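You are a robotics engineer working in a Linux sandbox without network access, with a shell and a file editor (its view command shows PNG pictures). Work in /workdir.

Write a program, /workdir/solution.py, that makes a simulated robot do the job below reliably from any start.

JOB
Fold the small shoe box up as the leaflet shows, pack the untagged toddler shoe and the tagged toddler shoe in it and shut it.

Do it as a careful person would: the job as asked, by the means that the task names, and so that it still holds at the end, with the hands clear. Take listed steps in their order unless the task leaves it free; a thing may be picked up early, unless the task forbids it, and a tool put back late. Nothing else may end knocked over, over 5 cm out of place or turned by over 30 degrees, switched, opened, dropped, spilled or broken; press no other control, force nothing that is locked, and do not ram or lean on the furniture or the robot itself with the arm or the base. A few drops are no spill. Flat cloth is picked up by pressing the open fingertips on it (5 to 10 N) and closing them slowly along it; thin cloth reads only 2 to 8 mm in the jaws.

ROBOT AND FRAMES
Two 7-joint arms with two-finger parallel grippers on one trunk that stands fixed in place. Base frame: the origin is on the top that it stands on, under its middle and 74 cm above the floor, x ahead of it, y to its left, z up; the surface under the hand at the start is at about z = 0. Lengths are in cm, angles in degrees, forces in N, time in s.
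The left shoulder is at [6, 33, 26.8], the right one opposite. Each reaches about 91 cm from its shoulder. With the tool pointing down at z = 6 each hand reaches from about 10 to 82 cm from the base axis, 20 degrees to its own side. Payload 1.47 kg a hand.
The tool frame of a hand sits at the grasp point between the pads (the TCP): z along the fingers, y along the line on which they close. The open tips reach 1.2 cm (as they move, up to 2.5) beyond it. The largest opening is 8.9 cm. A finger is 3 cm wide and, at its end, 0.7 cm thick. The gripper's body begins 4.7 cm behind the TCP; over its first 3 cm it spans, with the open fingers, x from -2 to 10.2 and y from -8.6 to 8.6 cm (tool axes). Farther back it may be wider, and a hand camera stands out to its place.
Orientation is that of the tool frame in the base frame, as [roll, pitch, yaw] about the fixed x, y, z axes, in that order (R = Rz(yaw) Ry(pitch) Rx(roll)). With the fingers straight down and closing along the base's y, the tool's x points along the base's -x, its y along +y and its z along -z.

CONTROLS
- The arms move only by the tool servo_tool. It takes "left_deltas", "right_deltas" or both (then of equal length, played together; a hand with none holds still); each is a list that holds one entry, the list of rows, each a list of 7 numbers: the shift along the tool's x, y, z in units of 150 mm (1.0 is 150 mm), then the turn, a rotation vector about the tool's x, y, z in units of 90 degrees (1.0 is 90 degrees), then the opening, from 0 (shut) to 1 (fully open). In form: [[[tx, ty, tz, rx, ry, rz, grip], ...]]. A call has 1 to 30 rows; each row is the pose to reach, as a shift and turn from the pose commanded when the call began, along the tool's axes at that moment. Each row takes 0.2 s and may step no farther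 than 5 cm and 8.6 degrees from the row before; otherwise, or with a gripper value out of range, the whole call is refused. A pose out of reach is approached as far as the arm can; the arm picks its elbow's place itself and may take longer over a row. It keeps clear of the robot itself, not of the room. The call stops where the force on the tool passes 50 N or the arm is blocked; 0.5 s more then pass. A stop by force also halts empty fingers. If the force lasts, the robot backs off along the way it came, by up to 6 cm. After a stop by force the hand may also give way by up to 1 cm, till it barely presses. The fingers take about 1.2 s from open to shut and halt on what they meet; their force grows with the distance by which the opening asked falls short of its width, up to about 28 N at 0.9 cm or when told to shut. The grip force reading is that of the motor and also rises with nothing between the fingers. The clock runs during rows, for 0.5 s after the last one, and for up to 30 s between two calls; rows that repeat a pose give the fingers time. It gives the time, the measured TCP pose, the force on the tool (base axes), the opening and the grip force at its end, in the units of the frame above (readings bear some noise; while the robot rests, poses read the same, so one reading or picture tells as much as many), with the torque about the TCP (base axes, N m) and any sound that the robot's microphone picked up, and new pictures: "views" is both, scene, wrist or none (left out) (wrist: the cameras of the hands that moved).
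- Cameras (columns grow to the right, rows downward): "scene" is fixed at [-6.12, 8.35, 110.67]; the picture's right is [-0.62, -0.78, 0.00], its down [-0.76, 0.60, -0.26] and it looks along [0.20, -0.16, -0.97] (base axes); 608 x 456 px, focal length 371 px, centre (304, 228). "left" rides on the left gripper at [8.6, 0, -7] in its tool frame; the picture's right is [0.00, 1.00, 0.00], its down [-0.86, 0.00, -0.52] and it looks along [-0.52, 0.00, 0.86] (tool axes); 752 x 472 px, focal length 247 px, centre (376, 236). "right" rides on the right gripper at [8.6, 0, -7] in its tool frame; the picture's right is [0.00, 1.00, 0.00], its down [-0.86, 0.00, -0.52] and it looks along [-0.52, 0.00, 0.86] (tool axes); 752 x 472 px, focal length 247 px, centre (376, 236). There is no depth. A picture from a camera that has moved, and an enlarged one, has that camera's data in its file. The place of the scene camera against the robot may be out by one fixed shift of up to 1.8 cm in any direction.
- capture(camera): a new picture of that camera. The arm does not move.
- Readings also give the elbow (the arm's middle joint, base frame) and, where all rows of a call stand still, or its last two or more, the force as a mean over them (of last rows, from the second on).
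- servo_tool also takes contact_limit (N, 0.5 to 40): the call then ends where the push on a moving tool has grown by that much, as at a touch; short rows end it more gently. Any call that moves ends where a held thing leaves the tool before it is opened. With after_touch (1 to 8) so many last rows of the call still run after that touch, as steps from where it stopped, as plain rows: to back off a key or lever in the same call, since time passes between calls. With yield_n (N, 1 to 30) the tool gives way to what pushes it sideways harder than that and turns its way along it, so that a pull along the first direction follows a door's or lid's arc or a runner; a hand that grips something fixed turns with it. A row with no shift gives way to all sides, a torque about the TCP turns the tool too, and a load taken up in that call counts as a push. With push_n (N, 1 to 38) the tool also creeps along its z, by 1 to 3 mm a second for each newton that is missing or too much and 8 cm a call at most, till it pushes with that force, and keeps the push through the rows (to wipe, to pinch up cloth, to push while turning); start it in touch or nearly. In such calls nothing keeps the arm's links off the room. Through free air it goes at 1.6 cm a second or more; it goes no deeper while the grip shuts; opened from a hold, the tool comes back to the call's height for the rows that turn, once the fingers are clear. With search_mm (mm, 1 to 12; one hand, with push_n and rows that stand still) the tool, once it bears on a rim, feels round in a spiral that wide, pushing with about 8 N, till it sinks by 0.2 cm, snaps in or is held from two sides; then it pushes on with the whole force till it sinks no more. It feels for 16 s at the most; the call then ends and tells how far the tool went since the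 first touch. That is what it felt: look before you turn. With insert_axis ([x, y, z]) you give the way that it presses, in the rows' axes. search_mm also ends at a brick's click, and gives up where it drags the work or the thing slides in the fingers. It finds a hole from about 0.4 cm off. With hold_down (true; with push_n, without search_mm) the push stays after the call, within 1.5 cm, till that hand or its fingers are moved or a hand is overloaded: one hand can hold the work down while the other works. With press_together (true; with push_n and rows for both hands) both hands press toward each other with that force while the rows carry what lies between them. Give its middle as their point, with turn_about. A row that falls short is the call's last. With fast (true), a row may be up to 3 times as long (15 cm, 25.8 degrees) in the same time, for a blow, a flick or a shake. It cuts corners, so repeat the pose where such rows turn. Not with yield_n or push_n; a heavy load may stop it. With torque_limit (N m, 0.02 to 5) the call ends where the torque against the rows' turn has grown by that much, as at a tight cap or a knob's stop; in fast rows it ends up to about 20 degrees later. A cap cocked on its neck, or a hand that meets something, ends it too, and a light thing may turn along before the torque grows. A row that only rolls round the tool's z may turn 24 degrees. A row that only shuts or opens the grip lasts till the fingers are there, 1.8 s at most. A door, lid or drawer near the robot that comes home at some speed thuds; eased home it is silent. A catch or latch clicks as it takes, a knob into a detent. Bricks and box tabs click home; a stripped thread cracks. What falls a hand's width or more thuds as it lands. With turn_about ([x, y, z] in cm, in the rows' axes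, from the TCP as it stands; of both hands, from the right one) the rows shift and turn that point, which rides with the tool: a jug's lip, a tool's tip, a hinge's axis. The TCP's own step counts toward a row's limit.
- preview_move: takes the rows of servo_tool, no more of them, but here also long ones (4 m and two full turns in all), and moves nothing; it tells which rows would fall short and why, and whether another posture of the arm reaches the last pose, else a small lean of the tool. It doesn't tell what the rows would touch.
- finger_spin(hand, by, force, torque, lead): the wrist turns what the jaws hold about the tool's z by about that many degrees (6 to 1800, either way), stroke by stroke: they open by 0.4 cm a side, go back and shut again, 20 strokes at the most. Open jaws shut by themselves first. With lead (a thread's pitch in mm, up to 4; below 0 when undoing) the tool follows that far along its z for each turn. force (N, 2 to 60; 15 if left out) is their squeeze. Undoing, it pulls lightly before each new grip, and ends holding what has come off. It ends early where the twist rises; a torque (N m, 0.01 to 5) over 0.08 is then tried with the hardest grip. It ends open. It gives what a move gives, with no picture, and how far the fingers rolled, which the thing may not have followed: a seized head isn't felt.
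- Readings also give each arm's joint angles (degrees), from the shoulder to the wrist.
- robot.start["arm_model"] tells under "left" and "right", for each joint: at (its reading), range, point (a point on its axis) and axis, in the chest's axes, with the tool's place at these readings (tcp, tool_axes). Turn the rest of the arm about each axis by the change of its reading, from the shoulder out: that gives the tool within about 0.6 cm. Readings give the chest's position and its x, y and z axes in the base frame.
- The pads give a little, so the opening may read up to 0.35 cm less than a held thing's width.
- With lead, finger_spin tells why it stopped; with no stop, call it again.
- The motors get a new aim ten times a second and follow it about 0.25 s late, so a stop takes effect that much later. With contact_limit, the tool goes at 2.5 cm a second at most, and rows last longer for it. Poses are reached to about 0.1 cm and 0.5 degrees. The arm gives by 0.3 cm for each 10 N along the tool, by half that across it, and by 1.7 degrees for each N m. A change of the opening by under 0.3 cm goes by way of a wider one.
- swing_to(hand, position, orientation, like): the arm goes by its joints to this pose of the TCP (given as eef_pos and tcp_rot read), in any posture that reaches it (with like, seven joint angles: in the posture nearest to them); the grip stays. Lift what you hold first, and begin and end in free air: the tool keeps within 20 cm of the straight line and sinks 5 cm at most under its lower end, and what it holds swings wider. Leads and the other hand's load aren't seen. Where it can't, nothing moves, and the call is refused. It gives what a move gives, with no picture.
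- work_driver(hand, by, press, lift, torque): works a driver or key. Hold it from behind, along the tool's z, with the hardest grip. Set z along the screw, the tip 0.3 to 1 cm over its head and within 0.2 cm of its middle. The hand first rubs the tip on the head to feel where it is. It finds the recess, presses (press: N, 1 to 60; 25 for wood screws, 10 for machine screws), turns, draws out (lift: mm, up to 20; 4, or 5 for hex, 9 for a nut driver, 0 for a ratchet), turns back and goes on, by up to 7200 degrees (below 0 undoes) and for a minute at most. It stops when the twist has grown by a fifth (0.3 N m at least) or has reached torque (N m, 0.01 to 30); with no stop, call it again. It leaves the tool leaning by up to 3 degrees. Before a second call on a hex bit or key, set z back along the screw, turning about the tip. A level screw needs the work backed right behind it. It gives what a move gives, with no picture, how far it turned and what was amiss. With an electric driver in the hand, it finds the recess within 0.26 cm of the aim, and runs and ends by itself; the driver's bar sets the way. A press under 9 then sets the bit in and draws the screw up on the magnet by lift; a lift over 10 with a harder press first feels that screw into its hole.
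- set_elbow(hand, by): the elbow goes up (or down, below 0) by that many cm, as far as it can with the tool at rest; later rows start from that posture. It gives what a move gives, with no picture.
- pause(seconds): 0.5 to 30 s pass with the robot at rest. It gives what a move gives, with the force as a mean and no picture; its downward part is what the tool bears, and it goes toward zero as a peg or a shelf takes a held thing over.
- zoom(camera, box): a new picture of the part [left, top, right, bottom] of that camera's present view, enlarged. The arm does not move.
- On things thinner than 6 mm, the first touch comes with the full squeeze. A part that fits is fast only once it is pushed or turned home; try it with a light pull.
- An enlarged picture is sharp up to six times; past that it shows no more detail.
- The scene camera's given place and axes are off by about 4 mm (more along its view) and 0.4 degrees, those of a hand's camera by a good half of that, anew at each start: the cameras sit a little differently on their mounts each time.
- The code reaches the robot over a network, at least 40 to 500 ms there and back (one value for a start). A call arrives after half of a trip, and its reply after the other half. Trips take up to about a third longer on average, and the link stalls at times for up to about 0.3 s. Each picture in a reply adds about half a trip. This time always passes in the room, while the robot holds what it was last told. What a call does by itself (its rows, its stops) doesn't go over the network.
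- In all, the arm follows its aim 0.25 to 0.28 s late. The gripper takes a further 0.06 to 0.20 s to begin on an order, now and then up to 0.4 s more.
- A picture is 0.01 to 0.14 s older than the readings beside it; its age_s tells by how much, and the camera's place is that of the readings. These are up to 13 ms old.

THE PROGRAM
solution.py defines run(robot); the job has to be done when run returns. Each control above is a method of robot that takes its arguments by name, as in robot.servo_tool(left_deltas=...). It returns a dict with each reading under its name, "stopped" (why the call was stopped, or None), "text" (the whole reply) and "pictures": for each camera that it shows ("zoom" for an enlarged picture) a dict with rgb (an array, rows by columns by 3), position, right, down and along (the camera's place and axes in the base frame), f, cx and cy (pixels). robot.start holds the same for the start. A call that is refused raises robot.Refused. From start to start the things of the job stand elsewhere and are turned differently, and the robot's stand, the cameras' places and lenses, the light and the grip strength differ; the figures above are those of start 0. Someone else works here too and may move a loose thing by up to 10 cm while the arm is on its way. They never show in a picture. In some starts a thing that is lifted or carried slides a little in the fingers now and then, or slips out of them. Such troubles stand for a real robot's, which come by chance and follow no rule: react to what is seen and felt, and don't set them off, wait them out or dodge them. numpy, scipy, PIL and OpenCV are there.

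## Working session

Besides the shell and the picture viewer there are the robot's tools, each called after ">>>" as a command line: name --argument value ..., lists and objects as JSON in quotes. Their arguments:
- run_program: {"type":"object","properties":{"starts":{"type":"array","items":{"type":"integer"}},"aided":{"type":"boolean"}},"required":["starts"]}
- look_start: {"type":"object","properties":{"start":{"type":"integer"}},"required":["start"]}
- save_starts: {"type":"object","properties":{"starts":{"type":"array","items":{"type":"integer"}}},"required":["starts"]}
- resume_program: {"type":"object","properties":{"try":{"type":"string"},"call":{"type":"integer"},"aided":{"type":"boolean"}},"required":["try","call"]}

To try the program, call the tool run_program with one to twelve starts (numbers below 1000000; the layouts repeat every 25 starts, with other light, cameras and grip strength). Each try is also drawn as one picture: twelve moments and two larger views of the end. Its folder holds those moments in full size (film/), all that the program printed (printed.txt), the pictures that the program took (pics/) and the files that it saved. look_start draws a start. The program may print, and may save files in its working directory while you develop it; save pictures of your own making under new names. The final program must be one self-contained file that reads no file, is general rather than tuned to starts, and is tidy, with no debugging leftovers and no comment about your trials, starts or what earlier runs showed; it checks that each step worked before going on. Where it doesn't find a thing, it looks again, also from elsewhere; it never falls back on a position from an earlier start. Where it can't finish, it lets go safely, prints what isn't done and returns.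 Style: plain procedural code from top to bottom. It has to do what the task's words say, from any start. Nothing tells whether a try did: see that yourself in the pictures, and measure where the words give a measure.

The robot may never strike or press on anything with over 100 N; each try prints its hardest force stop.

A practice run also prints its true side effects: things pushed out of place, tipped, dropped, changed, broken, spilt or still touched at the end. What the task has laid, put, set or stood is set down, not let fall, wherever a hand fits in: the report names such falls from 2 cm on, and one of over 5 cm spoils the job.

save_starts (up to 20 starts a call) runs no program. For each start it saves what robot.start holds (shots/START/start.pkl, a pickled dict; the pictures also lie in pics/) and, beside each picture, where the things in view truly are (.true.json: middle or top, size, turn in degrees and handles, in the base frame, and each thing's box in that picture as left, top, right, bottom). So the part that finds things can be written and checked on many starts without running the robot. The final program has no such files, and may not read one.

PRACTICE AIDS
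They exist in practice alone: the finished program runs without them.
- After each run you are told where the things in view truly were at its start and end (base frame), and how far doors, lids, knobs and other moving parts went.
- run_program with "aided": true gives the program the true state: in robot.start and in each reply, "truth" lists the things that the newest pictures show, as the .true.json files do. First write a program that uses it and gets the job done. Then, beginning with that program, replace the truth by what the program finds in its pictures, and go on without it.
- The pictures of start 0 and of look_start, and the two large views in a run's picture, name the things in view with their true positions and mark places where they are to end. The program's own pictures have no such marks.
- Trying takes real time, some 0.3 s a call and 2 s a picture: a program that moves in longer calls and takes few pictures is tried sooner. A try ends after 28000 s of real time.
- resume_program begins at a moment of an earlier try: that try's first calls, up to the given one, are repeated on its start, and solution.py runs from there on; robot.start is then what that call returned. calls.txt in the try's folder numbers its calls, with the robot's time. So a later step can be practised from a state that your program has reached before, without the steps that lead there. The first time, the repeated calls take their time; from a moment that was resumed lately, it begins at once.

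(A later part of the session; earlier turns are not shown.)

```bash
cd /workdir && cat src/4_steps.py
```

```text
# ---------------------------------------------------------------- hand poses in the box frame

def lowest(R):
    """The lowest corner of the shut fingertips."""
    return A(-1.5 * np.sign(round(R[2, 0], 3)), -.7 * np.sign(round(R[2, 1], 3)), TIP)


def press_options(away, *spots):
    """Shut fingertips holding the card down at spots (u, v, lean of the hand away from the work)."""
    d, out = A(*away, 0), []
    for u, v, lean in spots:
        for x in (d, np.cross(Z, d), -np.cross(Z, d)):
            R = frame(-Z * cos(lean) - d * sin(lean), x)
            q = pose((u, v, 0), R, 0, lowest(R))
            out.append((q, [raised(q), q]))
    return out


def edge_options(crease, way, length):
    """The narrow side of the upright fingers against a flap's edge, r from its crease and z high."""
    out = []
    for roll in (1, -1):
        def at(r, z, R=frame(-Z, roll * A(*way, 0)), on=A(-1.5 * roll, 0, TIP)):
            return pose(A(*crease, z) + A(*way, 0) * r, R, 0, on)
        out.append((at, [at(length + .8, 10), at(length + .8, 0), at(-4.3, .8), at(0, 10)]))
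    return out


def ear_pose(s, a, R, z=1.6):
    r = np.interp(a, (40, 90, 110, 150), (4.3, 3, 3, 3.8))
    n = A(s * sin(a), -cos(a), 0)
    return pose(A(7.8 * s, -5.65, z) + r * A(s * cos(a), sin(a), 0) + n * (.1 + abs(n[0]) + 1.5 * abs(n[1])), R)


def ear_options(s):
    out = []
    for R in [frame((-s * sin(12), 0, -cos(12)), x) for x in (Y, -Y)]:
        start = pose((11.8 * s, -12.2, 1.6), R)
        out.append((R, [raised(start), start, ear_pose(s, 90, R), ear_pose(s, 180, R)]))
    return out


def front_holds(s, short=0):
    """Jaws on the half of the front wall away from side s, keeping it so far short of upright."""
    R = rot(X, short) @ frame((s * sin(20), 0, -cos(20)), -s * X)
    q = pose((-3.2 * s, -7.3, 3.1), R, .85)
    return [(pose((-3.2 * s, -5.65 - 2.2 * sin(short), 2.2), R), [raised(q, 6), q])]


def flap_pose(s, R, a, g=0):
    return pose((s * (8 + 6.7 * cos(a)), -1.5, 3 + 6.7 * sin(a) + a / 400), R, g)


def flap_options(s):
    return [(flap_pose(s, R, 0), [raised(q, 6), q, flap_pose(s, R, 78), raised(flap_pose(s, R, 45), 8)])
            for R in [frame(-Z, -Y), frame(-Z, Y)][:1 + (s > 0)] for q in [raised(flap_pose(s, R, 0, .7), .8)]]


def prop_pose(s, a, R, clear=0):
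    """The fingertips on the upper edge of a back ear, with the back wall raised by a."""
    aside = 2 * clear + 2 * cos(max(S['fold'].get(('back ear', s), 0), 90))
    return pose(A(7.75 * s, 5.7, .09) + rot(X, a) @ A(aside * s, 5.7 + clear, 2), R, 0, A(-.4, .7 * s, TIP))


def prop_options(s):
    """The hand leans out far enough for the wing and the tuck flap to pass it."""
    return [(R, [raised(prop_pose(s, 0, R, 1.2), 7), *[prop_pose(s, a, R) for a in (0, 45, 90, 102)]])
            for forward in (0, .12) for R in [frame((-.41 * s, forward, -1), s * X)]]


def jaw_pose(s, u, z, gap, lean=0):
    """Jaws across a side wall and leaning to the front, the low corner of the inner fingertip at u, z."""
    R = frame((-s * sin(lean), sin(26), -cos(26)), -Y)
    return pose((s * u, .5, z), R, gap / OPEN, A(1.5, s * (gap / 2 + .35), tip(gap / OPEN)))


ROLL = ((18.5, 14, 8.8, 10), (18.5, 6, 8.8, 10), (15, 5.2, 8.8, 10), (13, 6.5, 8.8, 10), (10.6, 7.7, 8.8, 13), (8.5, 8, 8.8, 18), (7.2, 7.6, 8.8, 22),
        (6.6, 7.3, 3.8, 22), (4.5, 6.7, 3.8, 22), (4.5, 5, 3.6, 14), (4.8, 3, 3.2, 9), (5.1, 1.6, 3, 0))


def roll_options(s):
    return [(s, [jaw_pose(s, *ROLL[k]) for k in (0, 1, 6, 11)])]


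def tuck_push(q, v):
    """The hand that held the front wall by the grip q, risen so that its body meets the tuck flap."""
    return q[0] + A(0, v + 5.7, 7.7), q[1], .35


def first_roll_options(s):
    q, keys = front_handle(4 * s, s)
    return [(q, keys + [tuck_push(q, 4)] + roll_options(s)[0][1])]


def front_handle(u, s):
    """Jaws over the front wall; they close from beside it, since it may lean out."""
    R = frame(-Z, s * X)
    q = pose((u, -7.3, 3.3), R, 1)
    return pose((u, -5.7, 3.3), R), [raised(q, 6), q]


def wing_handles(s):
    return [(pose((7.25 * s, 18.3 - lean / 25, 1.3), R), [raised(q, 7), q]) for lean in (20, -20) for x in (Y, -Y)
            for R in [frame((0, -sin(lean), -cos(lean)), x)] for q in [pose((7.1 * s, 18.3 - lean / 25, 1.3), R, .35)]]


def side_handles(s, leans=(15, 25)):
    """Jaws over a finished side wall."""
    return [(pose((7.75 * s, -2, 3), R), [raised(q, 6), q]) for lean in leans
            for R in [frame((0, sin(lean), -cos(lean)), -Y)] for q in [pose((7.75 * s, -2, 3), R, .45)]]


def shoe_grips(shoe, leans=(0,), sways=(0,)):
    """Jaws across the heel half of a shoe, in a frame whose first axis runs from its toe to its heel."""
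    g, z = .62 if in_box(shoe) else .8, 1.8 if shoe['roll'] else 3.1
    return [(q, [(*raised(q, 12)[:2], g), (*q[:2], g)]) for sway in sways for lean in leans for x in (X, -X)
            for q in [pose((2.5, 0, z), rot(X, sway) @ frame((-sin(lean), 0, -cos(lean)), x), .38)]]


def packing_pose(q, heel, v, z, roll):
    """The hand that holds a shoe by the grip q over the floor of the box, rolled away from the lid."""
    B = rot(X, roll) @ rot(Z, 90 - 90 * heel)
    return A(0, v, .2 + z + 2 * sin(roll)) + B @ q[0], B @ q[1], 0


def packing_options(q, rear):
    path = (((-8, 16, 8), (-3, 9, 10), (-.5, 2.5, 12), (2.9, .8, 15), (3, 0, 15)) if rear else
            ((-8, 16, 8), (-3, 9, 10), (-2, 5.5, 5), (-2, .8, 2), (-2, 0, 2)))
    return [((heel, path[-1][0], keys), [(*k[:2], .5) for k in keys[::2]])
            for heel in (1, -1) for keys in [[packing_pose(q, heel, *k) for k in path]]]


def lid_point(a, along, down=0):
    """A point fixed to the lid, which stands at a from the table behind the box."""
    return A(0, 6.2, 6.5) + rot(X, a) @ A(0, along, down)


def comb_pose(point, lean, x, edge):
    """Half open jaws leaning back by lean, with the rear (edge 1) or the front edge of their tips at a point."""
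    return pose(point, frame((0, -sin(lean), -cos(lean)), x * Y), .5, A(1.5 * edge * x, 0, tip(.5)))


def lid_pose(x, a, lean=15, r=5.5, clear=0):
    return comb_pose(lid_point(a, r, -.1 - clear), lean, x, -1)


def lid_options():
    return [(x, [raised(q, 9), q, lid_pose(x, 110), lid_pose(x, 156)]) for x in (1, -1) for q in [comb_pose(A(0, 13.5, 11), 15, x, -1)]]


def guide_pose(x, v, z):
    return comb_pose(A(0, v, z), -25, x, 1)


def guide_options():
    return [(x, [guide_pose(x, *k) for k in ((-9, 14), (-10, 5.3), (-12, 11), (-11, 16), (-4.4, 8.2))]) for x in (1, -1)]


def wing_pose(s, R, u):
    return pose(lid_point(S['fold']['back'] + S['fold']['lid'], 6.6, 4) + s * u * X, R, 0, A(1.5 * np.sign(R[2, 0]), 0, TIP))


def wing_options(s):
    return [(R, [raised(wing_pose(s, R, 12), 5), wing_pose(s, R, 11), wing_pose(s, R, 5.5)])
            for x in (X, -X) for R in [frame((-s * sin(35), 0, -cos(35)), x)]]


FLAT_HANDLES = [(q, [raised(q), q]) for spot in ((0, 17), (0, 9), (11, 0), (-11, 0), (0, -8.5), (0, 25)) for x in (X, Y, -X, -Y)
                for q in [pose((*spot, .17), frame(-Z, x))]]
FRONT_HANDLES = [front_handle(u, s) for u in (-4, 0, 4) for s in (1, -1)]
RIM_HANDLES = [(pose((u, -5.7, 5), R), [raised(q, 8), q]) for z in ((0, .18, -1), (0, 0, -1), (.3, 0, -1), (-.3, 0, -1))
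               for u in (-3.5, 3.5) for x in (X, -X) for R in [frame(z, x)] for q in [pose((u, -6.1, 5), R, .26)]]


# ---------------------------------------------------------------- basic moves

def approach(way):
    """Bring a hand over its work, and see from there whether the box is still in its place."""
    h, what, keys, swivel = way
    for _ in range(2):
        transfer(h, world(keys[0]), swivel)
        go(h, world(keys[0]), hold=1, sync=True)
        place, views = S['place'], [snap(h)]
        f = fit(views, place, S['fold'])
        shift = norm((f['place'] - place) * (1, 1, .2))[0]
        if trusted(f) and shift < 1.5:
            S['place'] = place + (f['place'] - place) * (.55 if shift < .4 + 2 * f['doubt'] else 1)
        elif f['wrong'] > max(25, .6 * f['right']):
            if S[other(h)][0][2] < 9:
                raise Again('the box is not as it should be')
            look(views=views + [snap(other(h))])
            if norm((S['place'] - place) * (1, 1, .2)) > 1.5:
                raise Again('the box has been moved')
            if norm(S[h][0] - world(keys[0])[0]) > 3:
                park(other(h), way_balls(way))
                continue
        break
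    return h, what


def let_go():
    """Open the jaws a little where they hold card, and draw the hands back from the table."""
    S['load'] = S['holder'] = None
    for h in HANDS:
        S[h] = *measured(h), S[h][2]
        if S[h][0][2] < 15:
            if .12 < width(h) < 1.5 or width(h) > S[h][2] * OPEN + .3:
                go(h, (None, None, (width(h) + 2) / OPEN), hold=2, feel=True)
            go(h, (S[h][0] - 9 * S[h][1][:, 2],), v=1.5, hold=1, sync=True, feel=True)


def pinch(way):
    h, q = approach(way)
    go(h, world(way[2][1]), v=2, hold=1)
    go(h, world((q[0] + (way[2][1][0] - q[0]) / 4, q[1], .2)), v=.2, hold=1)
    go(h, world(q), hold=3)
    if not .08 < width(h) < 1.3:
        raise Again('the jaws missed the card')
    return h, q


def press(way):
    if way[2][0][2]:
        h, q = pinch(way)
    else:
        h, q = approach(way)
        go(h, world(raised(q, .8)), hold=1, sync=True)
        go(h, world(q), v=.25, hold=2)
    S['holder'] = h, 12 if way[2][0][2] else 20
    bear_down()


def unpress(h):
    S['holder'] = None
    if width(h) > .12:
        S[h] = *measured(h), 0
        grip(h, .3)
    lift(h, 3)
    lift(h, 7)


def catch_edge(way, outward, length):
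    """Set the finger against a flat flap's edge. Gives the radius at which it bears firmly enough to lift it."""
    h, local = approach(way)

    def at(r, z):
        return world(local(r, z))
    go(h, at(length + .8, .6), hold=1, sync=True)
    go(h, at(length + .6, .2), v=.2, hold=1, sync=True)
    for r in length - .5 - .35 * np.arange(4):
        for low in (-.06, 0, .04):
            if go(h, at(r + .9, low + .04), at(r + .5, low), at(r, low), at(r, .45), v=.15, hold=3, feel=True):
                break
            go(h, at(r + 1.1, .2), v=.3, hold=1, sync=True)
            bear_down()
        push = force(h) @ rot(Z, S['place'][2]) @ A(*outward, 0)
        if push > 2.5:
            break
        go(h, at(r + .9, .4), at(r + .6, 0), v=.4)
    return h, at, r + (push - 5.5) / (15 if push < 5.5 else 30)


def fold_over(how, outward, length, top, r=4.3):
    """Fold a flat flap right over, so that it springs back to about upright."""
    press(how['aid'])
    h, at, edge = catch_edge(how['work'], outward, length)

    def arc(r, a):
        return at(r * cos(a), r * sin(a))
    bear_down()
    go(h, *[arc(edge + a / 250, a) for a in range(10, 46, 5)], v=.25, hold=2)
    for _ in range(3):
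        go(h, at(length + .8, .75 * length), at(length + .8, .3), at(length + .4, .15), v=1.5, hold=1)
        go(h, at(length - .4, .15), at(.92 * length - .45, .17 * length), at(.86 * length - .3, .3 * length), v=.25, hold=1)
        if norm(force(h)) < 12:
            break
        go(h, arc(.89 * length, 33), arc(.88 * length, 50), v=.25, hold=2)
    go(h, at(.73 * length, .44 * length), *[arc(r, a) for a in np.linspace(50, top, 12)], v=.8, hold=16)
    go(h, arc(r, top - 20), arc(r + .3, 110), arc(r + 1.5, top - 90), at(2 + (top < 150) * 3, 9), v=1.5, hold=1, sync=True)
    unpress(other(h))


def sweep_ear(how, s, top=172):
    pinch(how['aid'])
    h, R = approach(how['work'])
    go(h, world(how['work'][2][1]), v=2, hold=1, sync=True)
    go(h, *[world(ear_pose(s, a, R)) for a in range(-20, 91, 10)], v=.8, hold=1)
    go(h, *[world(ear_pose(s, a, R)) for a in np.linspace(100, top, 8)], v=.8, hold=6)
    go(h, *[world(ear_pose(s, a, R)) for a in (150, 130, 110, 90, 70)], world(raised(ear_pose(s, 70, R))), v=1.5, hold=1, sync=True)
    unpress(other(h))


def raise_flap(how, s):
    """Take a side flap by its upright inner wall and swing the outer wall up; it springs back to half open."""
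    pinch(how['aid'])
    h, q = pinch(how['work'])
    go(h, *[world(flap_pose(s, q[1], a)) for a in range(0, 79, 6)], v=.5, hold=8)
    go(h, *[world(flap_pose(s, q[1], a)) for a in (65, 55, 45)], v=.8, hold=1)
    grip(h, .6)
    lift(h, 8)
    unpress(other(h))


def check_prop(h, least=4):
    if force(h)[2] < least:
        raise Again('the finger slid off the back ear')


def raise_back(how, s):
    """Stand the back wall up by its ear on side s, hold the box down there and bend the lid back out of the way."""
    b, q = pinch(how['work'])
    h, R = approach(how['aid'])
    angles = np.linspace(max(S['fold'].get('back', 0) - 5, 0), 90, 10)
    start, beside = prop_pose(s, angles[0], R), prop_pose(s, angles[0], R, 1.2)
    go(h, world(raised(beside, 7)), world(beside), v=1.5, hold=1)
    go(h, world((start[0] + 1.1 * rot(X, angles[0]) @ Y, R, 0)), world(start), v=.4, hold=1)
    S['fold']['back'] = 37          # where it springs back to, unless a side wall comes to hold it
    go(h, *[world(prop_pose(s, a, R)) for a in angles[1:]], v=.4, hold=2)
    seat, ahead = world(prop_pose(s, 90, R))[0], rot(Z, S['place'][2]) @ -Y
    for _ in range(8):              # a crease that is bent for the first time needs 1 cm more to come upright
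        short, missing = (angles[0] < 20) - (measured(h)[0] - seat) @ ahead, 15 - force(h)[2]
        if short > .15 or missing > 3:
            go(h, (S[h][0] + np.clip(short, -.15, .6) * ahead - max(missing, 0) / 28 * Z,), v=.25, hold=2)
            check_prop(h, 1.5)
    S['holder'] = h, 15
    grip(b, .35)
    go(b, world(tuck_push(q, -5.7)), v=2.5)
    go(b, world(tuck_push(q, 4)), v=1, hold=5)
    go(b, world(tuck_push(q, -6)), v=2, hold=1, sync=True)
    S['fold']['lid'] = -12


def roll_wall(how, s):
    """Roll the inner wall over the ears, close the jaws on it and press the tabs home with the palm."""
    if s > 0:
        raise_back(how, -s)
    else:
        press(how['aid'])
    h, loose = how['work'][0], S['fold']['back']
    S['fold']['back'] = 89
    try:
        approach((h, s, roll_options(s)[0][1], how['work'][3]))
    finally:
        S['fold']['back'] = loose

    def at(*k):
        return world(jaw_pose(s, *k))
    go(h, at(*ROLL[1]), v=2, hold=1)
    for keys, v, hold in ((ROLL[2:7], .6, 1), (ROLL[7:9], .4, 2), (ROLL[9:], .5, 1)):
        if s > 0:
            check_prop(other(h))
        go(h, *[at(*k) for k in keys], v=v, hold=hold)
    go(h, at(7.25, 1.3, .5), v=.2, hold=4)
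    jammed = force(h)[2] > 12 or width(h) > 1.5
    for z in np.arange(.5, -1, -.3):
        if jammed or S['clicks'] > 1 or force(h)[2] > 30:
            break
        if not go(h, at(7.25, z, .5), v=.15, hold=2, resume=False) and S['clicks'] < 2:
            bear_down()
    S['holder'], gap = None, width(h) + 1.6
    go(h, at(7.25, 1.1, .5), at(7.5 - gap / 2, 1.5, gap), v=.3, hold=2)
    go(h, (S[h][0] - 8 * S[h][1][:, 2],), v=2, hold=1)
    unpress(other(h))


def push_wing(how, s):
    h, R = approach(how['work'])
    go(h, world(wing_pose(s, R, 11)), v=2, hold=1)
    go(h, world(wing_pose(s, R, 5.3)), v=.6, hold=3)
    go(h, world(wing_pose(s, R, 11)), world(how['work'][2][0]), v=1.5, hold=1)


def shut_lid(how):
    """One hand drives the lid. The other first keeps the box from sliding, then guides the tuck flap in."""
    g, y = approach(how['aid'])
    go(g, world(guide_pose(y, -8, 5.3)), v=2)
    go(g, world(guide_pose(y, -6.1, 5.3)), v=.4, hold=1)
    h, x = approach(how['work'])
    go(h, world(how['work'][2][1]), v=2, hold=1)
    go(h, *[world(lid_pose(x, a)) for a in range(70, 101, 10)], v=.6, hold=5)
    go(h, *[world(lid_pose(x, a)) for a in range(110, 131, 10)], v=.4, hold=5)
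    go(g, *[world(guide_pose(y, *k)) for k in ((-10, 5.3), (-12, 11), (-11, 15.5))], v=1.5)
    go(h, world(lid_pose(x, 143)), v=.3, hold=5)
    go(g, world(guide_pose(y, -6.8, 14.5)), v=1.5)
    go(g, *[world(guide_pose(y, *k)) for k in ((-6.4, 11.3), (-5.3, 9.9), (-4.2, 9.2))], v=.4, hold=5)
    go(h, world(lid_pose(x, 148)), v=.2, hold=2)
    go(g, world(guide_pose(y, -4.4, 8.4)), v=.3, hold=2)
    go(h, world(lid_pose(x, 157)), v=.2, hold=2)
    go(g, world(guide_pose(y, -7, 8.6)), v=.5)
    go(g, world(guide_pose(y, -12, 11)), world(guide_pose(y, -11.5, 14)), v=2, hold=1)
    for a in (165, 172, 177, 180, 183, 186):
        go(h, world(lid_pose(x, a, 0, 7)), v=.3, w=4, hold=3)
        if force(h)[2] > 7:
            break
    go(h, (S[h][0] + 3 * Z,), v=.4)
    lift(h, 7)
```

```bash
cd /workdir && python3 lt.py 063_start15 445 470 lr back lid tuck w+ be- box | cut -c1-190; echo; python3 lt.py 063_start18 470 500 lr back lid tuck w+ be- box | cut -c1-190 | head -5; grep -n "outer\|AGAIN\|heard\|stop" runs/063_start18/log.txt | cut -c1-150
```

```text
446 t815 l5 l(4.1,-7.3,3.3) F(-1,0,0) w8.9 r(-19.3,18.5,35.5) F(0,-1,-0) w2.7 back=-0 lid=? tuck=? w+=? be-=91 box=0.1,0.1,0.1,-0  
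447 t818 l9 l(4.1,-6.1,3.0) F(0,-1,-0) w1.8 r(-19.3,18.5,35.5) F(-0,2,-0) w2.7 back=-0 lid=? tuck=? w+=? be-=91 box=0.1,0.1,0.1,-0  
448 t819 l4 l(4.0,-5.7,3.3) F(-0,-0,-0) w0.2 r(-19.3,18.5,35.5) F(0,0,-0) w2.7 back=-0 lid=? tuck=? w+=? be-=91 box=0.2,0.0,0.1,-0  
449 t820 r1 l(4.0,-5.7,3.3) F(0,0,0) w0.2 r(-19.3,18.5,35.6) F(0,-0,-0) w0.0 back=-0 lid=? tuck=? w+=? be-=91 box=0.2,0.0,0.1,-0  
450 t822 sw l(4.0,-5.7,3.3) F(-1,0,1) w0.2 r(-14.2,16.9,25.9) F(0,-1,0) w0.0 back=-0 lid=? tuck=? w+=? be-=91 box=0.2,0.0,0.1,-0  
451 t823 sw l(4.0,-5.7,3.3) F(1,0,-0) w0.2 r(-9.9,32.6,6.7) F(-0,1,0) w0.0 back=-0 lid=? tuck=73 w+=? be-=91 box=0.2,0.0,0.1,-0  
452 t825 sw l(4.0,-5.7,3.3) F(1,-0,1) w0.2 r(-10.5,13.2,8.9) F(0,0,-0) w0.0 back=-0 lid=0 tuck=? w+=? be-=91 box=0.2,0.0,0.1,-0  
453 t826 r2 l(4.0,-5.7,3.3) F(0,0,-1) w0.2 r(-10.5,13.3,8.9) F(-1,0,0) w0.0 back=-0 lid=0 tuck=? w+=? be-=91 box=0.2,0.0,0.1,-0  
455 t828 r7 l(4.0,-5.7,3.3) F(-0,0,0) w0.2 r(-10.6,13.3,2.0) F(-0,0,0) w0.0 back=-0 lid=0 tuck=? w+=? be-=91 box=0.2,0.0,0.1,-0  
456 t831 r11 l(4.1,-5.8,3.3) F(1,-2,1) w0.2 r(-8.1,12.2,1.9) F(-1,2,1) w0.0 back=0 lid=0 tuck=? w+=? be-=93 box=0.2,-0.2,0.1,1  
457 t837 r29 l(4.1,-5.9,3.3) F(0,-3,0) w0.2 r(-8.0,4.1,6.1) F(0,1,7) w0.0 back=83 lid=-2 tuck=? w+=? be-=104 box=0.1,-0.3,0.1,1  
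458 t839 r5 l(4.0,-5.8,3.3) F(-0,-3,0) w0.2 r(-8.0,3.3,5.9) F(0,-1,9) w0.0 back=92 lid=-2 tuck=? w+=? be-=105 box=0.1,-0.1,0.1,1  
459 t840 r3 l(4.0,-5.8,3.3) F(-1,-2,-0) w0.2 r(-8.0,3.3,5.9) F(0,-0,11) w0.0 back=92 lid=-1 tuck=? w+=? be-=104 box=0.1,-0.1,0.1,1  
460 t841 r3 l(4.0,-5.8,3.3) F(-1,-2,0) w0.2 r(-8.0,3.3,5.8) F(-1,-0,14) w0.0 back=92 lid=-1 tuck=? w+=? be-=104 box=0.1,-0.1,0.1,1  
461 t843 l3 l(4.1,-5.7,3.3) F(-0,-1,0) w3.0 r(-8.0,3.3,5.8) F(-1,-0,14) w0.0 back=92 lid=-1 tuck=? w+=? be-=104 box=0.1,-0.1,0.1,1  
462 t844 l4 l(4.2,-5.8,11.0) F(0,1,-1) w3.0 r(-8.0,3.3,5.8) F(-1,0,13) w0.0 back=92 lid=-2 tuck=68 w+=90 be-=104 box=0.1,-0.1,0.1,1  
463 t848 l15 l(4.2,4.0,11.0) F(-0,-1,-0) w3.0 r(-8.0,3.3,5.8) F(-0,-1,12) w0.0 back=92 lid=-19 tuck=38 w+=90 be-=99 box=1.0,1.5,0.1,12  
464 t850 l7 l(4.1,-6.1,10.9) F(0,0,-1) w3.0 r(-8.0,3.3,5.8) F(-1,-1,12) w0.0 back=92 lid=-7 tuck=59 w+=90 be-=99 box=1.0,1.5,0.1,12  
465 t851 l1 l(4.1,-6.0,12.1) F(-0,-0,-0) w8.9 r(-8.0,3.3,5.8) F(-0,-1,12) w0.0 back=92 lid=-7 tuck=59 w+=90 be-=99 box=1.0,1.5,0.1,12  
466 t853 sw l(8.1,-6.3,22.2) F(0,-1,0) w8.9 r(-8.0,3.3,5.8) F(-0,-2,12) w0.0 back=92 lid=-7 tuck=59 w+=90 be-=99 box=1.0,1.5,0.1,12  
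467 t856 sw l(25.1,9.5,15.7) F(0,-0,-1) w8.9 r(-8.0,3.3,5.7) F(-0,-1,11) w0.0 back=92 lid=-7 tuck=59 w+=? be-=99 box=1.0,1.5,0.1,12  
468 t857 sw l(23.4,1.8,13.8) F(1,1,0) w8.9 r(-8.0,3.3,5.7) F(-1,-1,12) w0.0 back=92 lid=-7 tuck=59 w+=? be-=99 box=1.0,1.5,0.1,12  
469 t858 l2 l(23.3,1.8,13.7) F(-0,0,-1) w8.9 r(-8.0,3.3,5.7) F(-1,-2,12) w0.0 back=92 lid=-7 tuck=59 w+=? be-=100 box=1.0,1.5,0.1,12  

470 t983 sw l(-4.0,-7.3,9.3) F(1,0,0) w8.9 r(-25.9,-24.2,35.5) F(0,0,-1) w2.7 back=-0 lid=? tuck=? w+=? be-=91 box=0.1,0.0,0.1,0  
471 t984 l2 l(-3.8,-7.3,9.4) F(1,1,-0) w8.9 r(-25.9,-24.2,35.5) F(-0,0,-1) w2.7 back=-0 lid=? tuck=? w+=? be-=91 box=0.1,0.0,0.1,0  
473 t986 l5 l(-4.1,-7.4,3.2) F(0,0,1) w8.9 r(-25.9,-24.2,35.5) F(-1,-0,-1) w2.7 back=-0 lid=? tuck=? w+=? be-=91 box=0.1,0.0,0.1,0  
474 t989 l9 l(-4.2,-6.1,2.8) F(0,-0,1) w1.7 r(-25.9,-24.2,35.5) F(-0,-1,0) w2.7 back=-0 lid=? tuck=? w+=? be-=91 box=0.1,0.0,0.1,0  
475 t991 l4 l(-4.2,-5.7,3.2) F(0,0,-0) w0.2 r(-25.9,-24.2,35.5) F(0,0,-0) w2.7 back=0 lid=? tuck=? w+=? be-=91 box=0.2,-0.0,0.1,0  
5:24 t48   stop servo_tool ['left_'] stopped in row 4 (left hand): the force on the tool changed by as much as was asked; the commanded pose now li
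83:421 t885 == folding the crease ('outer', 1)
91:463 t966 == folding the crease ('outer', 1)
98:516 t1074 AGAIN the box is not as it should be make_fold>roll_wall>approach>approach
107:579 t1204   heard click, click
109:585 t1212 == folding the crease ('outer', -1)
114:610 t1260 == folding the crease ('outer', -1)
121:647 t1353   heard click, click
126:672 t1404   stop servo_tool ['left_'] stopped in row 21 (left hand): the force on the tool changed by as much as was asked; the commanded pose now
131:685 t1435   stop servo_tool ['left_'] stopped in row 7 (left hand): the force on the tool changed by as much as was asked; the commanded pose now 
132:685 t1435 AGAIN the left hand was held up: stopped in row 7 (left hand): the force on the tool changed by as much as was asked; the commanded pose
137:706 t1474   stop servo_tool ['right'] stopped in row 4 (right hand): the force on the tool changed by as much as was asked; the commanded pose now
141:731 t1527   stop servo_tool ['left_'] stopped in row 17 (left hand): the force on the tool changed by as much as was asked; the commanded pose now
```

```bash
cd /workdir && grep -n "AGAIN" runs/063_start16/log.txt runs/063_start20/log.txt runs/063_start22/log.txt | cut -c1-150; python3 lt.py 063_start16 470 480 lr back lid tuck w+ be- box | cut -c1-190; python3 lt.py 063_start20 612 622 lr back lid tuck w+ be- box | cut -c1-190;python3 lt.py 063_start22 577 587 lr back lid tuck w+ be- box | cut -c1-190
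```

```text
runs/063_start16/log.txt:91:480 t875 AGAIN the finger slid off the back ear make_fold>roll_wall>raise_back>check_prop
runs/063_start16/log.txt:99:515 t931 AGAIN the box is not as it should be make_fold>roll_wall>raise_back>approach>approach
runs/063_start16/log.txt:107:549 t989 AGAIN the box is not as it should be make_fold>roll_wall>raise_back>approach>approach
runs/063_start16/log.txt:115:583 t1044 AGAIN the box is not as it should be make_fold>roll_wall>raise_back>approach>approach
runs/063_start16/log.txt:123:617 t1099 AGAIN the box is not as it should be make_fold>roll_wall>raise_back>approach>approach
runs/063_start16/log.txt:131:651 t1157 AGAIN the box is not as it should be make_fold>roll_wall>raise_back>approach>approach
runs/063_start20/log.txt:127:622 t1144 AGAIN the finger slid off the back ear make_fold>roll_wall>raise_back>check_prop
runs/063_start20/log.txt:133:649 t1190 AGAIN the box is not as it should be make_fold>roll_wall>raise_back>approach>approach
runs/063_start20/log.txt:143:687 t1250 AGAIN the box is not as it should be make_fold>roll_wall>raise_back>approach>approach
runs/063_start20/log.txt:157:736 t1333 AGAIN the jaws missed the card make_fold>arrange>arrange>drag>drag>pinch
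runs/063_start20/log.txt:171:796 t1434 AGAIN the box has been moved make_fold>roll_wall>raise_back>pinch>approach>approach
runs/063_start22/log.txt:5:24 t41 AGAIN the jaws missed the shoe move_aside>take
runs/063_start22/log.txt:108:587 t1131 AGAIN the finger slid off the back ear make_fold>roll_wall>raise_back>check_prop
runs/063_start22/log.txt:114:614 t1180 AGAIN the box is not as it should be make_fold>roll_wall>raise_back>approach>approach
runs/063_start22/log.txt:120:637 t1216 AGAIN the box is not as it should be make_fold>roll_wall>raise_back>approach>approach
runs/063_start22/log.txt:164:842 t1600 AGAIN the box is not as it should be make_fold>roll_wall>raise_back>approach>approach
470 t855 l4 l(4.0,-5.7,3.3) F(0,0,0) w0.2 r(-25.3,11.1,35.5) F(-0,-0,0) w2.7 back=0 lid=? tuck=? w+=? be-=93 box=0.1,-0.0,0.1,0  
471 t856 r1 l(4.0,-5.7,3.3) F(-0,-0,0) w0.2 r(-25.3,11.1,35.6) F(0,0,-0) w0.0 back=0 lid=? tuck=? w+=? be-=93 box=0.1,-0.0,0.2,0  
472 t858 sw l(4.1,-5.7,3.3) F(-0,-0,-1) w0.2 r(-15.7,12.0,26.9) F(0,0,-0) w0.0 back=0 lid=? tuck=? w+=? be-=93 box=0.1,-0.0,0.2,0  
473 t859 sw l(4.1,-5.7,3.3) F(-1,-1,-0) w0.2 r(-10.3,13.2,18.2) F(0,-1,0) w0.0 back=0 lid=? tuck=? w+=? be-=93 box=0.1,-0.0,0.2,0  
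474 t861 sw l(4.0,-5.7,3.3) F(0,1,1) w0.2 r(-10.4,13.3,9.0) F(-0,1,-1) w0.0 back=0 lid=0 tuck=? w+=? be-=93 box=0.1,-0.0,0.1,0  
475 t862 r2 l(4.0,-5.7,3.3) F(1,0,0) w0.2 r(-10.5,13.2,9.1) F(0,1,-1) w0.0 back=0 lid=0 tuck=? w+=? be-=93 box=0.1,-0.0,0.2,0  
477 t864 r7 l(4.0,-5.7,3.3) F(-0,-1,-0) w0.2 r(-10.4,13.5,2.0) F(0,-1,1) w0.0 back=0 lid=0 tuck=? w+=? be-=93 box=0.1,-0.0,0.1,0  
478 t867 r11 l(4.1,-5.8,3.3) F(0,-2,0) w0.2 r(-8.0,12.3,2.0) F(-1,2,0) w0.0 back=1 lid=0 tuck=? w+=? be-=95 box=0.1,-0.1,0.2,0  
479 t873 r29 l(4.0,-5.7,3.3) F(0,-0,-0) w0.2 r(-7.9,4.6,5.7) F(-0,0,-0) w0.0 back=19 lid=? tuck=? w+=? be-=93 box=0.1,-0.0,0.1,0  
480 t875 r6 l(4.0,-5.7,3.3) F(-0,-0,0) w0.2 r(-7.9,3.9,5.1) F(0,0,-0) w0.0 back=19 lid=? tuck=? w+=? be-=93 box=0.1,-0.0,0.1,0  
612 t1123 l4 l(4.0,-5.8,3.3) F(0,-0,-0) w0.2 r(-16.5,19.4,35.8) F(-0,0,-0) w5.3 back=0 lid=? tuck=? w+=? be-=92 box=-0.0,-0.1,0.2,0  
613 t1125 r1 l(4.0,-5.8,3.3) F(-0,-0,0) w0.2 r(-16.6,19.4,35.5) F(-0,-0,-0) w0.0 back=0 lid=? tuck=? w+=? be-=92 box=-0.0,-0.1,0.2,0  
614 t1126 sw l(4.0,-5.8,3.3) F(-0,0,0) w0.2 r(-10.0,19.8,26.7) F(-0,-1,-0) w0.0 back=0 lid=? tuck=? w+=? be-=92 box=-0.0,-0.1,0.2,0  
615 t1128 sw l(4.0,-5.8,3.3) F(-0,0,0) w0.2 r(-7.4,17.7,18.0) F(-1,-1,-0) w0.0 back=0 lid=? tuck=? w+=? be-=92 box=-0.0,-0.1,0.2,0  
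616 t1130 sw l(4.0,-5.8,3.3) F(0,-0,-0) w0.2 r(-10.6,13.3,9.0) F(-0,0,-0) w0.0 back=0 lid=0 tuck=? w+=? be-=92 box=-0.0,-0.1,0.2,0  
617 t1131 r2 l(4.0,-5.8,3.3) F(0,-0,0) w0.2 r(-10.5,13.4,9.1) F(0,0,0) w0.0 back=0 lid=0 tuck=? w+=? be-=92 box=-0.0,-0.1,0.2,0  
619 t1133 r7 l(4.0,-5.8,3.3) F(1,0,0) w0.2 r(-10.5,13.2,2.0) F(0,1,0) w0.0 back=0 lid=0 tuck=? w+=? be-=92 box=-0.1,-0.1,0.2,0  
620 t1136 r11 l(4.0,-5.9,3.4) F(0,-2,-0) w0.2 r(-8.0,12.1,2.0) F(1,2,0) w0.0 back=1 lid=0 tuck=? w+=? be-=100 box=-0.1,-0.3,0.2,0  
621 t1142 r29 l(4.0,-5.8,3.3) F(0,0,-0) w0.2 r(-8.1,4.3,5.8) F(0,-0,0) w0.0 back=19 lid=? tuck=? w+=? be-=93 box=-0.1,-0.1,0.2,0  
622 t1144 r6 l(4.0,-5.8,3.3) F(0,-0,0) w0.2 r(-8.1,3.7,5.2) F(0,0,0) w0.0 back=19 lid=? tuck=? w+=? be-=93 box=-0.1,-0.1,0.2,0  
577 t1110 l4 l(4.1,-5.8,3.3) F(-0,0,0) w0.2 r(-26.8,1.7,35.5) F(-0,-0,-0) w2.7 back=-0 lid=? tuck=? w+=? be-=93 box=0.1,-0.1,0.1,0  
578 t1111 r1 l(4.1,-5.8,3.3) F(0,-0,-0) w0.2 r(-26.8,1.7,35.6) F(-0,0,-0) w0.0 back=-0 lid=? tuck=? w+=? be-=93 box=0.1,-0.1,0.1,0  
579 t1113 sw l(4.1,-5.8,3.4) F(0,-0,-0) w0.2 r(-21.0,-4.8,30.9) F(0,-1,1) w0.0 back=0 lid=? tuck=? w+=? be-=93 box=0.1,-0.1,0.1,0  
580 t1115 sw l(4.1,-5.8,3.4) F(0,0,0) w0.2 r(-12.8,-1.3,21.3) F(0,0,0) w0.0 back=0 lid=? tuck=? w+=? be-=93 box=0.1,-0.1,0.1,0  
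581 t1116 sw l(4.1,-5.8,3.4) F(-0,0,-0) w0.2 r(-10.5,13.3,8.8) F(-0,-0,-0) w0.0 back=0 lid=0 tuck=? w+=? be-=93 box=0.1,-0.1,0.1,0  
582 t1118 r2 l(4.1,-5.8,3.3) F(1,-0,0) w0.2 r(-10.4,13.2,9.0) F(1,1,-1) w0.0 back=0 lid=0 tuck=? w+=? be-=93 box=0.1,-0.1,0.1,0  
584 t1120 r7 l(4.1,-5.8,3.3) F(-0,-0,1) w0.2 r(-10.2,13.2,2.0) F(-1,-1,0) w0.0 back=0 lid=0 tuck=? w+=? be-=93 box=0.1,-0.1,0.1,0  
585 t1123 r11 l(4.1,-5.9,3.4) F(-0,-2,0) w0.2 r(-7.9,12.2,2.0) F(-1,2,2) w0.0 back=0 lid=0 tuck=? w+=? be-=95 box=0.2,-0.2,0.1,0  
586 t1129 r29 l(4.1,-5.8,3.4) F(-0,0,0) w0.2 r(-7.8,4.3,5.7) F(0,0,0) w0.0 back=16 lid=? tuck=? w+=? be-=94 box=0.1,-0.1,0.1,0  
587 t1131 r6 l(4.1,-5.8,3.4) F(-0,0,-0) w0.2 r(-7.9,3.9,5.2) F(0,-0,1) w0.0 back=16 lid=? tuck=? w+=? be-=94 box=0.1,-0.1,0.1,0  
```

```bash
cd /workdir && diff src_062/4_steps.py src/4_steps.py | cut -c1-200; for r in runs/062_start* runs/061_start*; do grep -H "AGAIN the finger" $r/log.txt | cut -c1-90; done; for s in 13 14 15 16 17 18 20 21 22; do grep -h "look" runs/063_start$s/log.txt | grep -o "be-=[0-9/]*" | tr '\n' ' '; echo " <- $s"; done
```

```text
63c63,64
<     return pose(A(7.75 * s, 5.7, .09) + rot(X, a) @ A(2 * clear * s, 5.7 + clear, 2), R, 0, A(-.5, .7 * s, TIP))
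---
>     aside = 2 * clear + 2 * cos(max(S['fold'].get(('back ear', s), 0), 90))
>     return pose(A(7.75 * s, 5.7, .09) + rot(X, a) @ A(aside * s, 5.7 + clear, 2), R, 0, A(-.4, .7 * s, TIP))
79c80
<         (6.6, 7.3, 3.8, 22), (4.5, 6.7, 3.8, 22), (4.5, 5, 3.6, 12), (4.8, 3, 3.2, 4), (5.1, 1.6, 3, 0))
---
>         (6.6, 7.3, 3.8, 22), (4.5, 6.7, 3.8, 22), (4.5, 5, 3.6, 14), (4.8, 3, 3.2, 9), (5.1, 1.6, 3, 0))
85a87,91
> def tuck_push(q, v):
>     """The hand that held the front wall by the grip q, risen so that its body meets the tuck flap."""
>     return q[0] + A(0, v + 5.7, 7.7), q[1], .35
> 
> 
88c94
<     return [(q, keys + roll_options(s)[0][1])]
---
>     return [(q, keys + [tuck_push(q, 4)] + roll_options(s)[0][1])]
184c190,192
<         elif f['wrong'] > max(25, .6 * f['right']) and S[other(h)][0][2] > 9:
---
>         elif f['wrong'] > max(25, .6 * f['right']):
>             if S[other(h)][0][2] < 9:
>                 raise Again('the box is not as it should be')
201c209
<             if width(h) > .12 and S[h][2] < .05:
---
>             if .12 < width(h) < 1.5 or width(h) > S[h][2] * OPEN + .3:
304c312
<     """Stand the back wall up by its ear on side s, and hold the box down there."""
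---
>     """Stand the back wall up by its ear on side s, hold the box down there and bend the lid back out of the way."""
314,315c322,323
<     for _ in range(8):              # 1 cm out along the ear there is leverage enough; farther out it swings away
<         short, missing = 1 - (measured(h)[0] - seat) @ ahead, 15 - force(h)[2]
---
>     for _ in range(8):              # a crease that is bent for the first time needs 1 cm more to come upright
>         short, missing = (angles[0] < 20) - (measured(h)[0] - seat) @ ahead, 15 - force(h)[2]
321c329,332
<     lift(b, 7)
---
>     go(b, world(tuck_push(q, -5.7)), v=2.5)
>     go(b, world(tuck_push(q, 4)), v=1, hold=5)
>     go(b, world(tuck_push(q, -6)), v=2, hold=1, sync=True)
>     S['fold']['lid'] = -12
344a356
>     jammed = force(h)[2] > 12 or width(h) > 1.5
346,347c358
<         go(h, at(7.25, z, .5), v=.15, hold=2)
<         if force(h)[2] > (20 if S['clicks'] > 1 else 30):
---
>         if jammed or S['clicks'] > 1 or force(h)[2] > 30:
349c360,363
<     go(h, at(7.25, 1.1, .5), at(6.4, 1.5, 2.2), v=.3, hold=2)
---
>         if not go(h, at(7.25, z, .5), v=.15, hold=2, resume=False) and S['clicks'] < 2:
>             bear_down()
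>     S['holder'], gap = None, width(h) + 1.6
>     go(h, at(7.25, 1.1, .5), at(7.5 - gap / 2, 1.5, gap), v=.3, hold=2)
runs/062_start56/log.txt:604 t1164 AGAIN the finger slid off the back ear make_fold>roll_w
runs/062_start56/log.txt:636 t1215 AGAIN the finger slid off the back ear make_fold>roll_w
runs/062_start56/log.txt:676 t1288 AGAIN the finger slid off the back ear make_fold>roll_w
runs/062_start56/log.txt:697 t1325 AGAIN the finger slid off the back ear make_fold>roll_w
runs/062_start56/log.txt:718 t1361 AGAIN the finger slid off the back ear make_fold>roll_w
runs/061_start27/log.txt:558 t1058 AGAIN the finger slid off the back ear make_fold>roll_w
runs/061_start27/log.txt:584 t1099 AGAIN the finger slid off the back ear make_fold>roll_w
runs/061_start27/log.txt:610 t1141 AGAIN the finger slid off the back ear make_fold>roll_w
runs/061_start27/log.txt:637 t1184 AGAIN the finger slid off the back ear make_fold>roll_w
runs/061_start27/log.txt:663 t1225 AGAIN the finger slid off the back ear make_fold>roll_w
runs/061_start27/log.txt:689 t1266 AGAIN the finger slid off the back ear make_fold>roll_w
runs/061_start28/log.txt:575 t1298 AGAIN the finger slid off the back ear make_fold>roll_w
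runs/061_start28/log.txt:604 t1354 AGAIN the finger slid off the back ear make_fold>roll_w
runs/061_start28/log.txt:633 t1412 AGAIN the finger slid off the back ear make_fold>roll_w
runs/061_start28/log.txt:662 t1468 AGAIN the finger slid off the back ear make_fold>roll_w
runs/061_start29/log.txt:575 t1141 AGAIN the finger slid off the back ear make_fold>roll_w
runs/061_start29/log.txt:601 t1186 AGAIN the finger slid off the back ear make_fold>roll_w
runs/061_start29/log.txt:627 t1230 AGAIN the finger slid off the back ear make_fold>roll_w
runs/061_start29/log.txt:653 t1274 AGAIN the finger slid off the back ear make_fold>roll_w
runs/061_start29/log.txt:679 t1319 AGAIN the finger slid off the back ear make_fold>roll_w
runs/061_start30/log.txt:629 t1228 AGAIN the finger slid off the back ear make_fold>roll_w
runs/061_start30/log.txt:655 t1273 AGAIN the finger slid off the back ear make_fold>roll_w
runs/061_start30/log.txt:682 t1320 AGAIN the finger slid off the back ear make_fold>roll_w
runs/061_start30/log.txt:704 t1358 AGAIN the finger slid off the back ear make_fold>roll_w
runs/061_start30/log.txt:730 t1403 AGAIN the finger slid off the back ear make_fold>roll_w
runs/061_start34/log.txt:480 t928 AGAIN the finger slid off the back ear make_fold>roll_wa
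runs/061_start34/log.txt:499 t961 AGAIN the finger slid off the back ear make_fold>roll_wa
runs/061_start34/log.txt:521 t998 AGAIN the finger slid off the back ear make_fold>roll_wa
runs/061_start34/log.txt:544 t1037 AGAIN the finger slid off the back ear make_fold>roll_w
runs/061_start34/log.txt:566 t1075 AGAIN the finger slid off the back ear make_fold>roll_w
runs/061_start34/log.txt:588 t1112 AGAIN the finger slid off the back ear make_fold>roll_w
runs/061_start36/log.txt:573 t1094 AGAIN the finger slid off the back ear make_fold>roll_w
runs/061_start36/log.txt:601 t1144 AGAIN the finger slid off the back ear make_fold>roll_w
runs/061_start36/log.txt:629 t1194 AGAIN the finger slid off the back ear make_fold>roll_w
runs/061_start36/log.txt:659 t1246 AGAIN the finger slid off the back ear make_fold>roll_w
runs/061_start36/log.txt:688 t1297 AGAIN the finger slid off the back ear make_fold>roll_w
runs/061_start37/log.txt:632 t1156 AGAIN the finger slid off the back ear make_fold>roll_w
runs/061_start37/log.txt:657 t1196 AGAIN the finger slid off the back ear make_fold>roll_w
runs/061_start37/log.txt:683 t1238 AGAIN the finger slid off the back ear make_fold>roll_w
runs/061_start37/log.txt:709 t1280 AGAIN the finger slid off the back ear make_fold>roll_w
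runs/061_start37/log.txt:734 t1320 AGAIN the finger slid off the back ear make_fold>roll_w
be-=93/94  <- 13
be-=91/92  <- 14
be-=91/91  <- 15
be-=93/93 be-=97/93  <- 16
be-=91/92  <- 17
be-=88/91 be-=92/91  <- 18
be-=93/93 be-=86/93 be-=91/93  <- 20
be-=86/93 be-=94/93  <- 21
be-=94/94  <- 22
```

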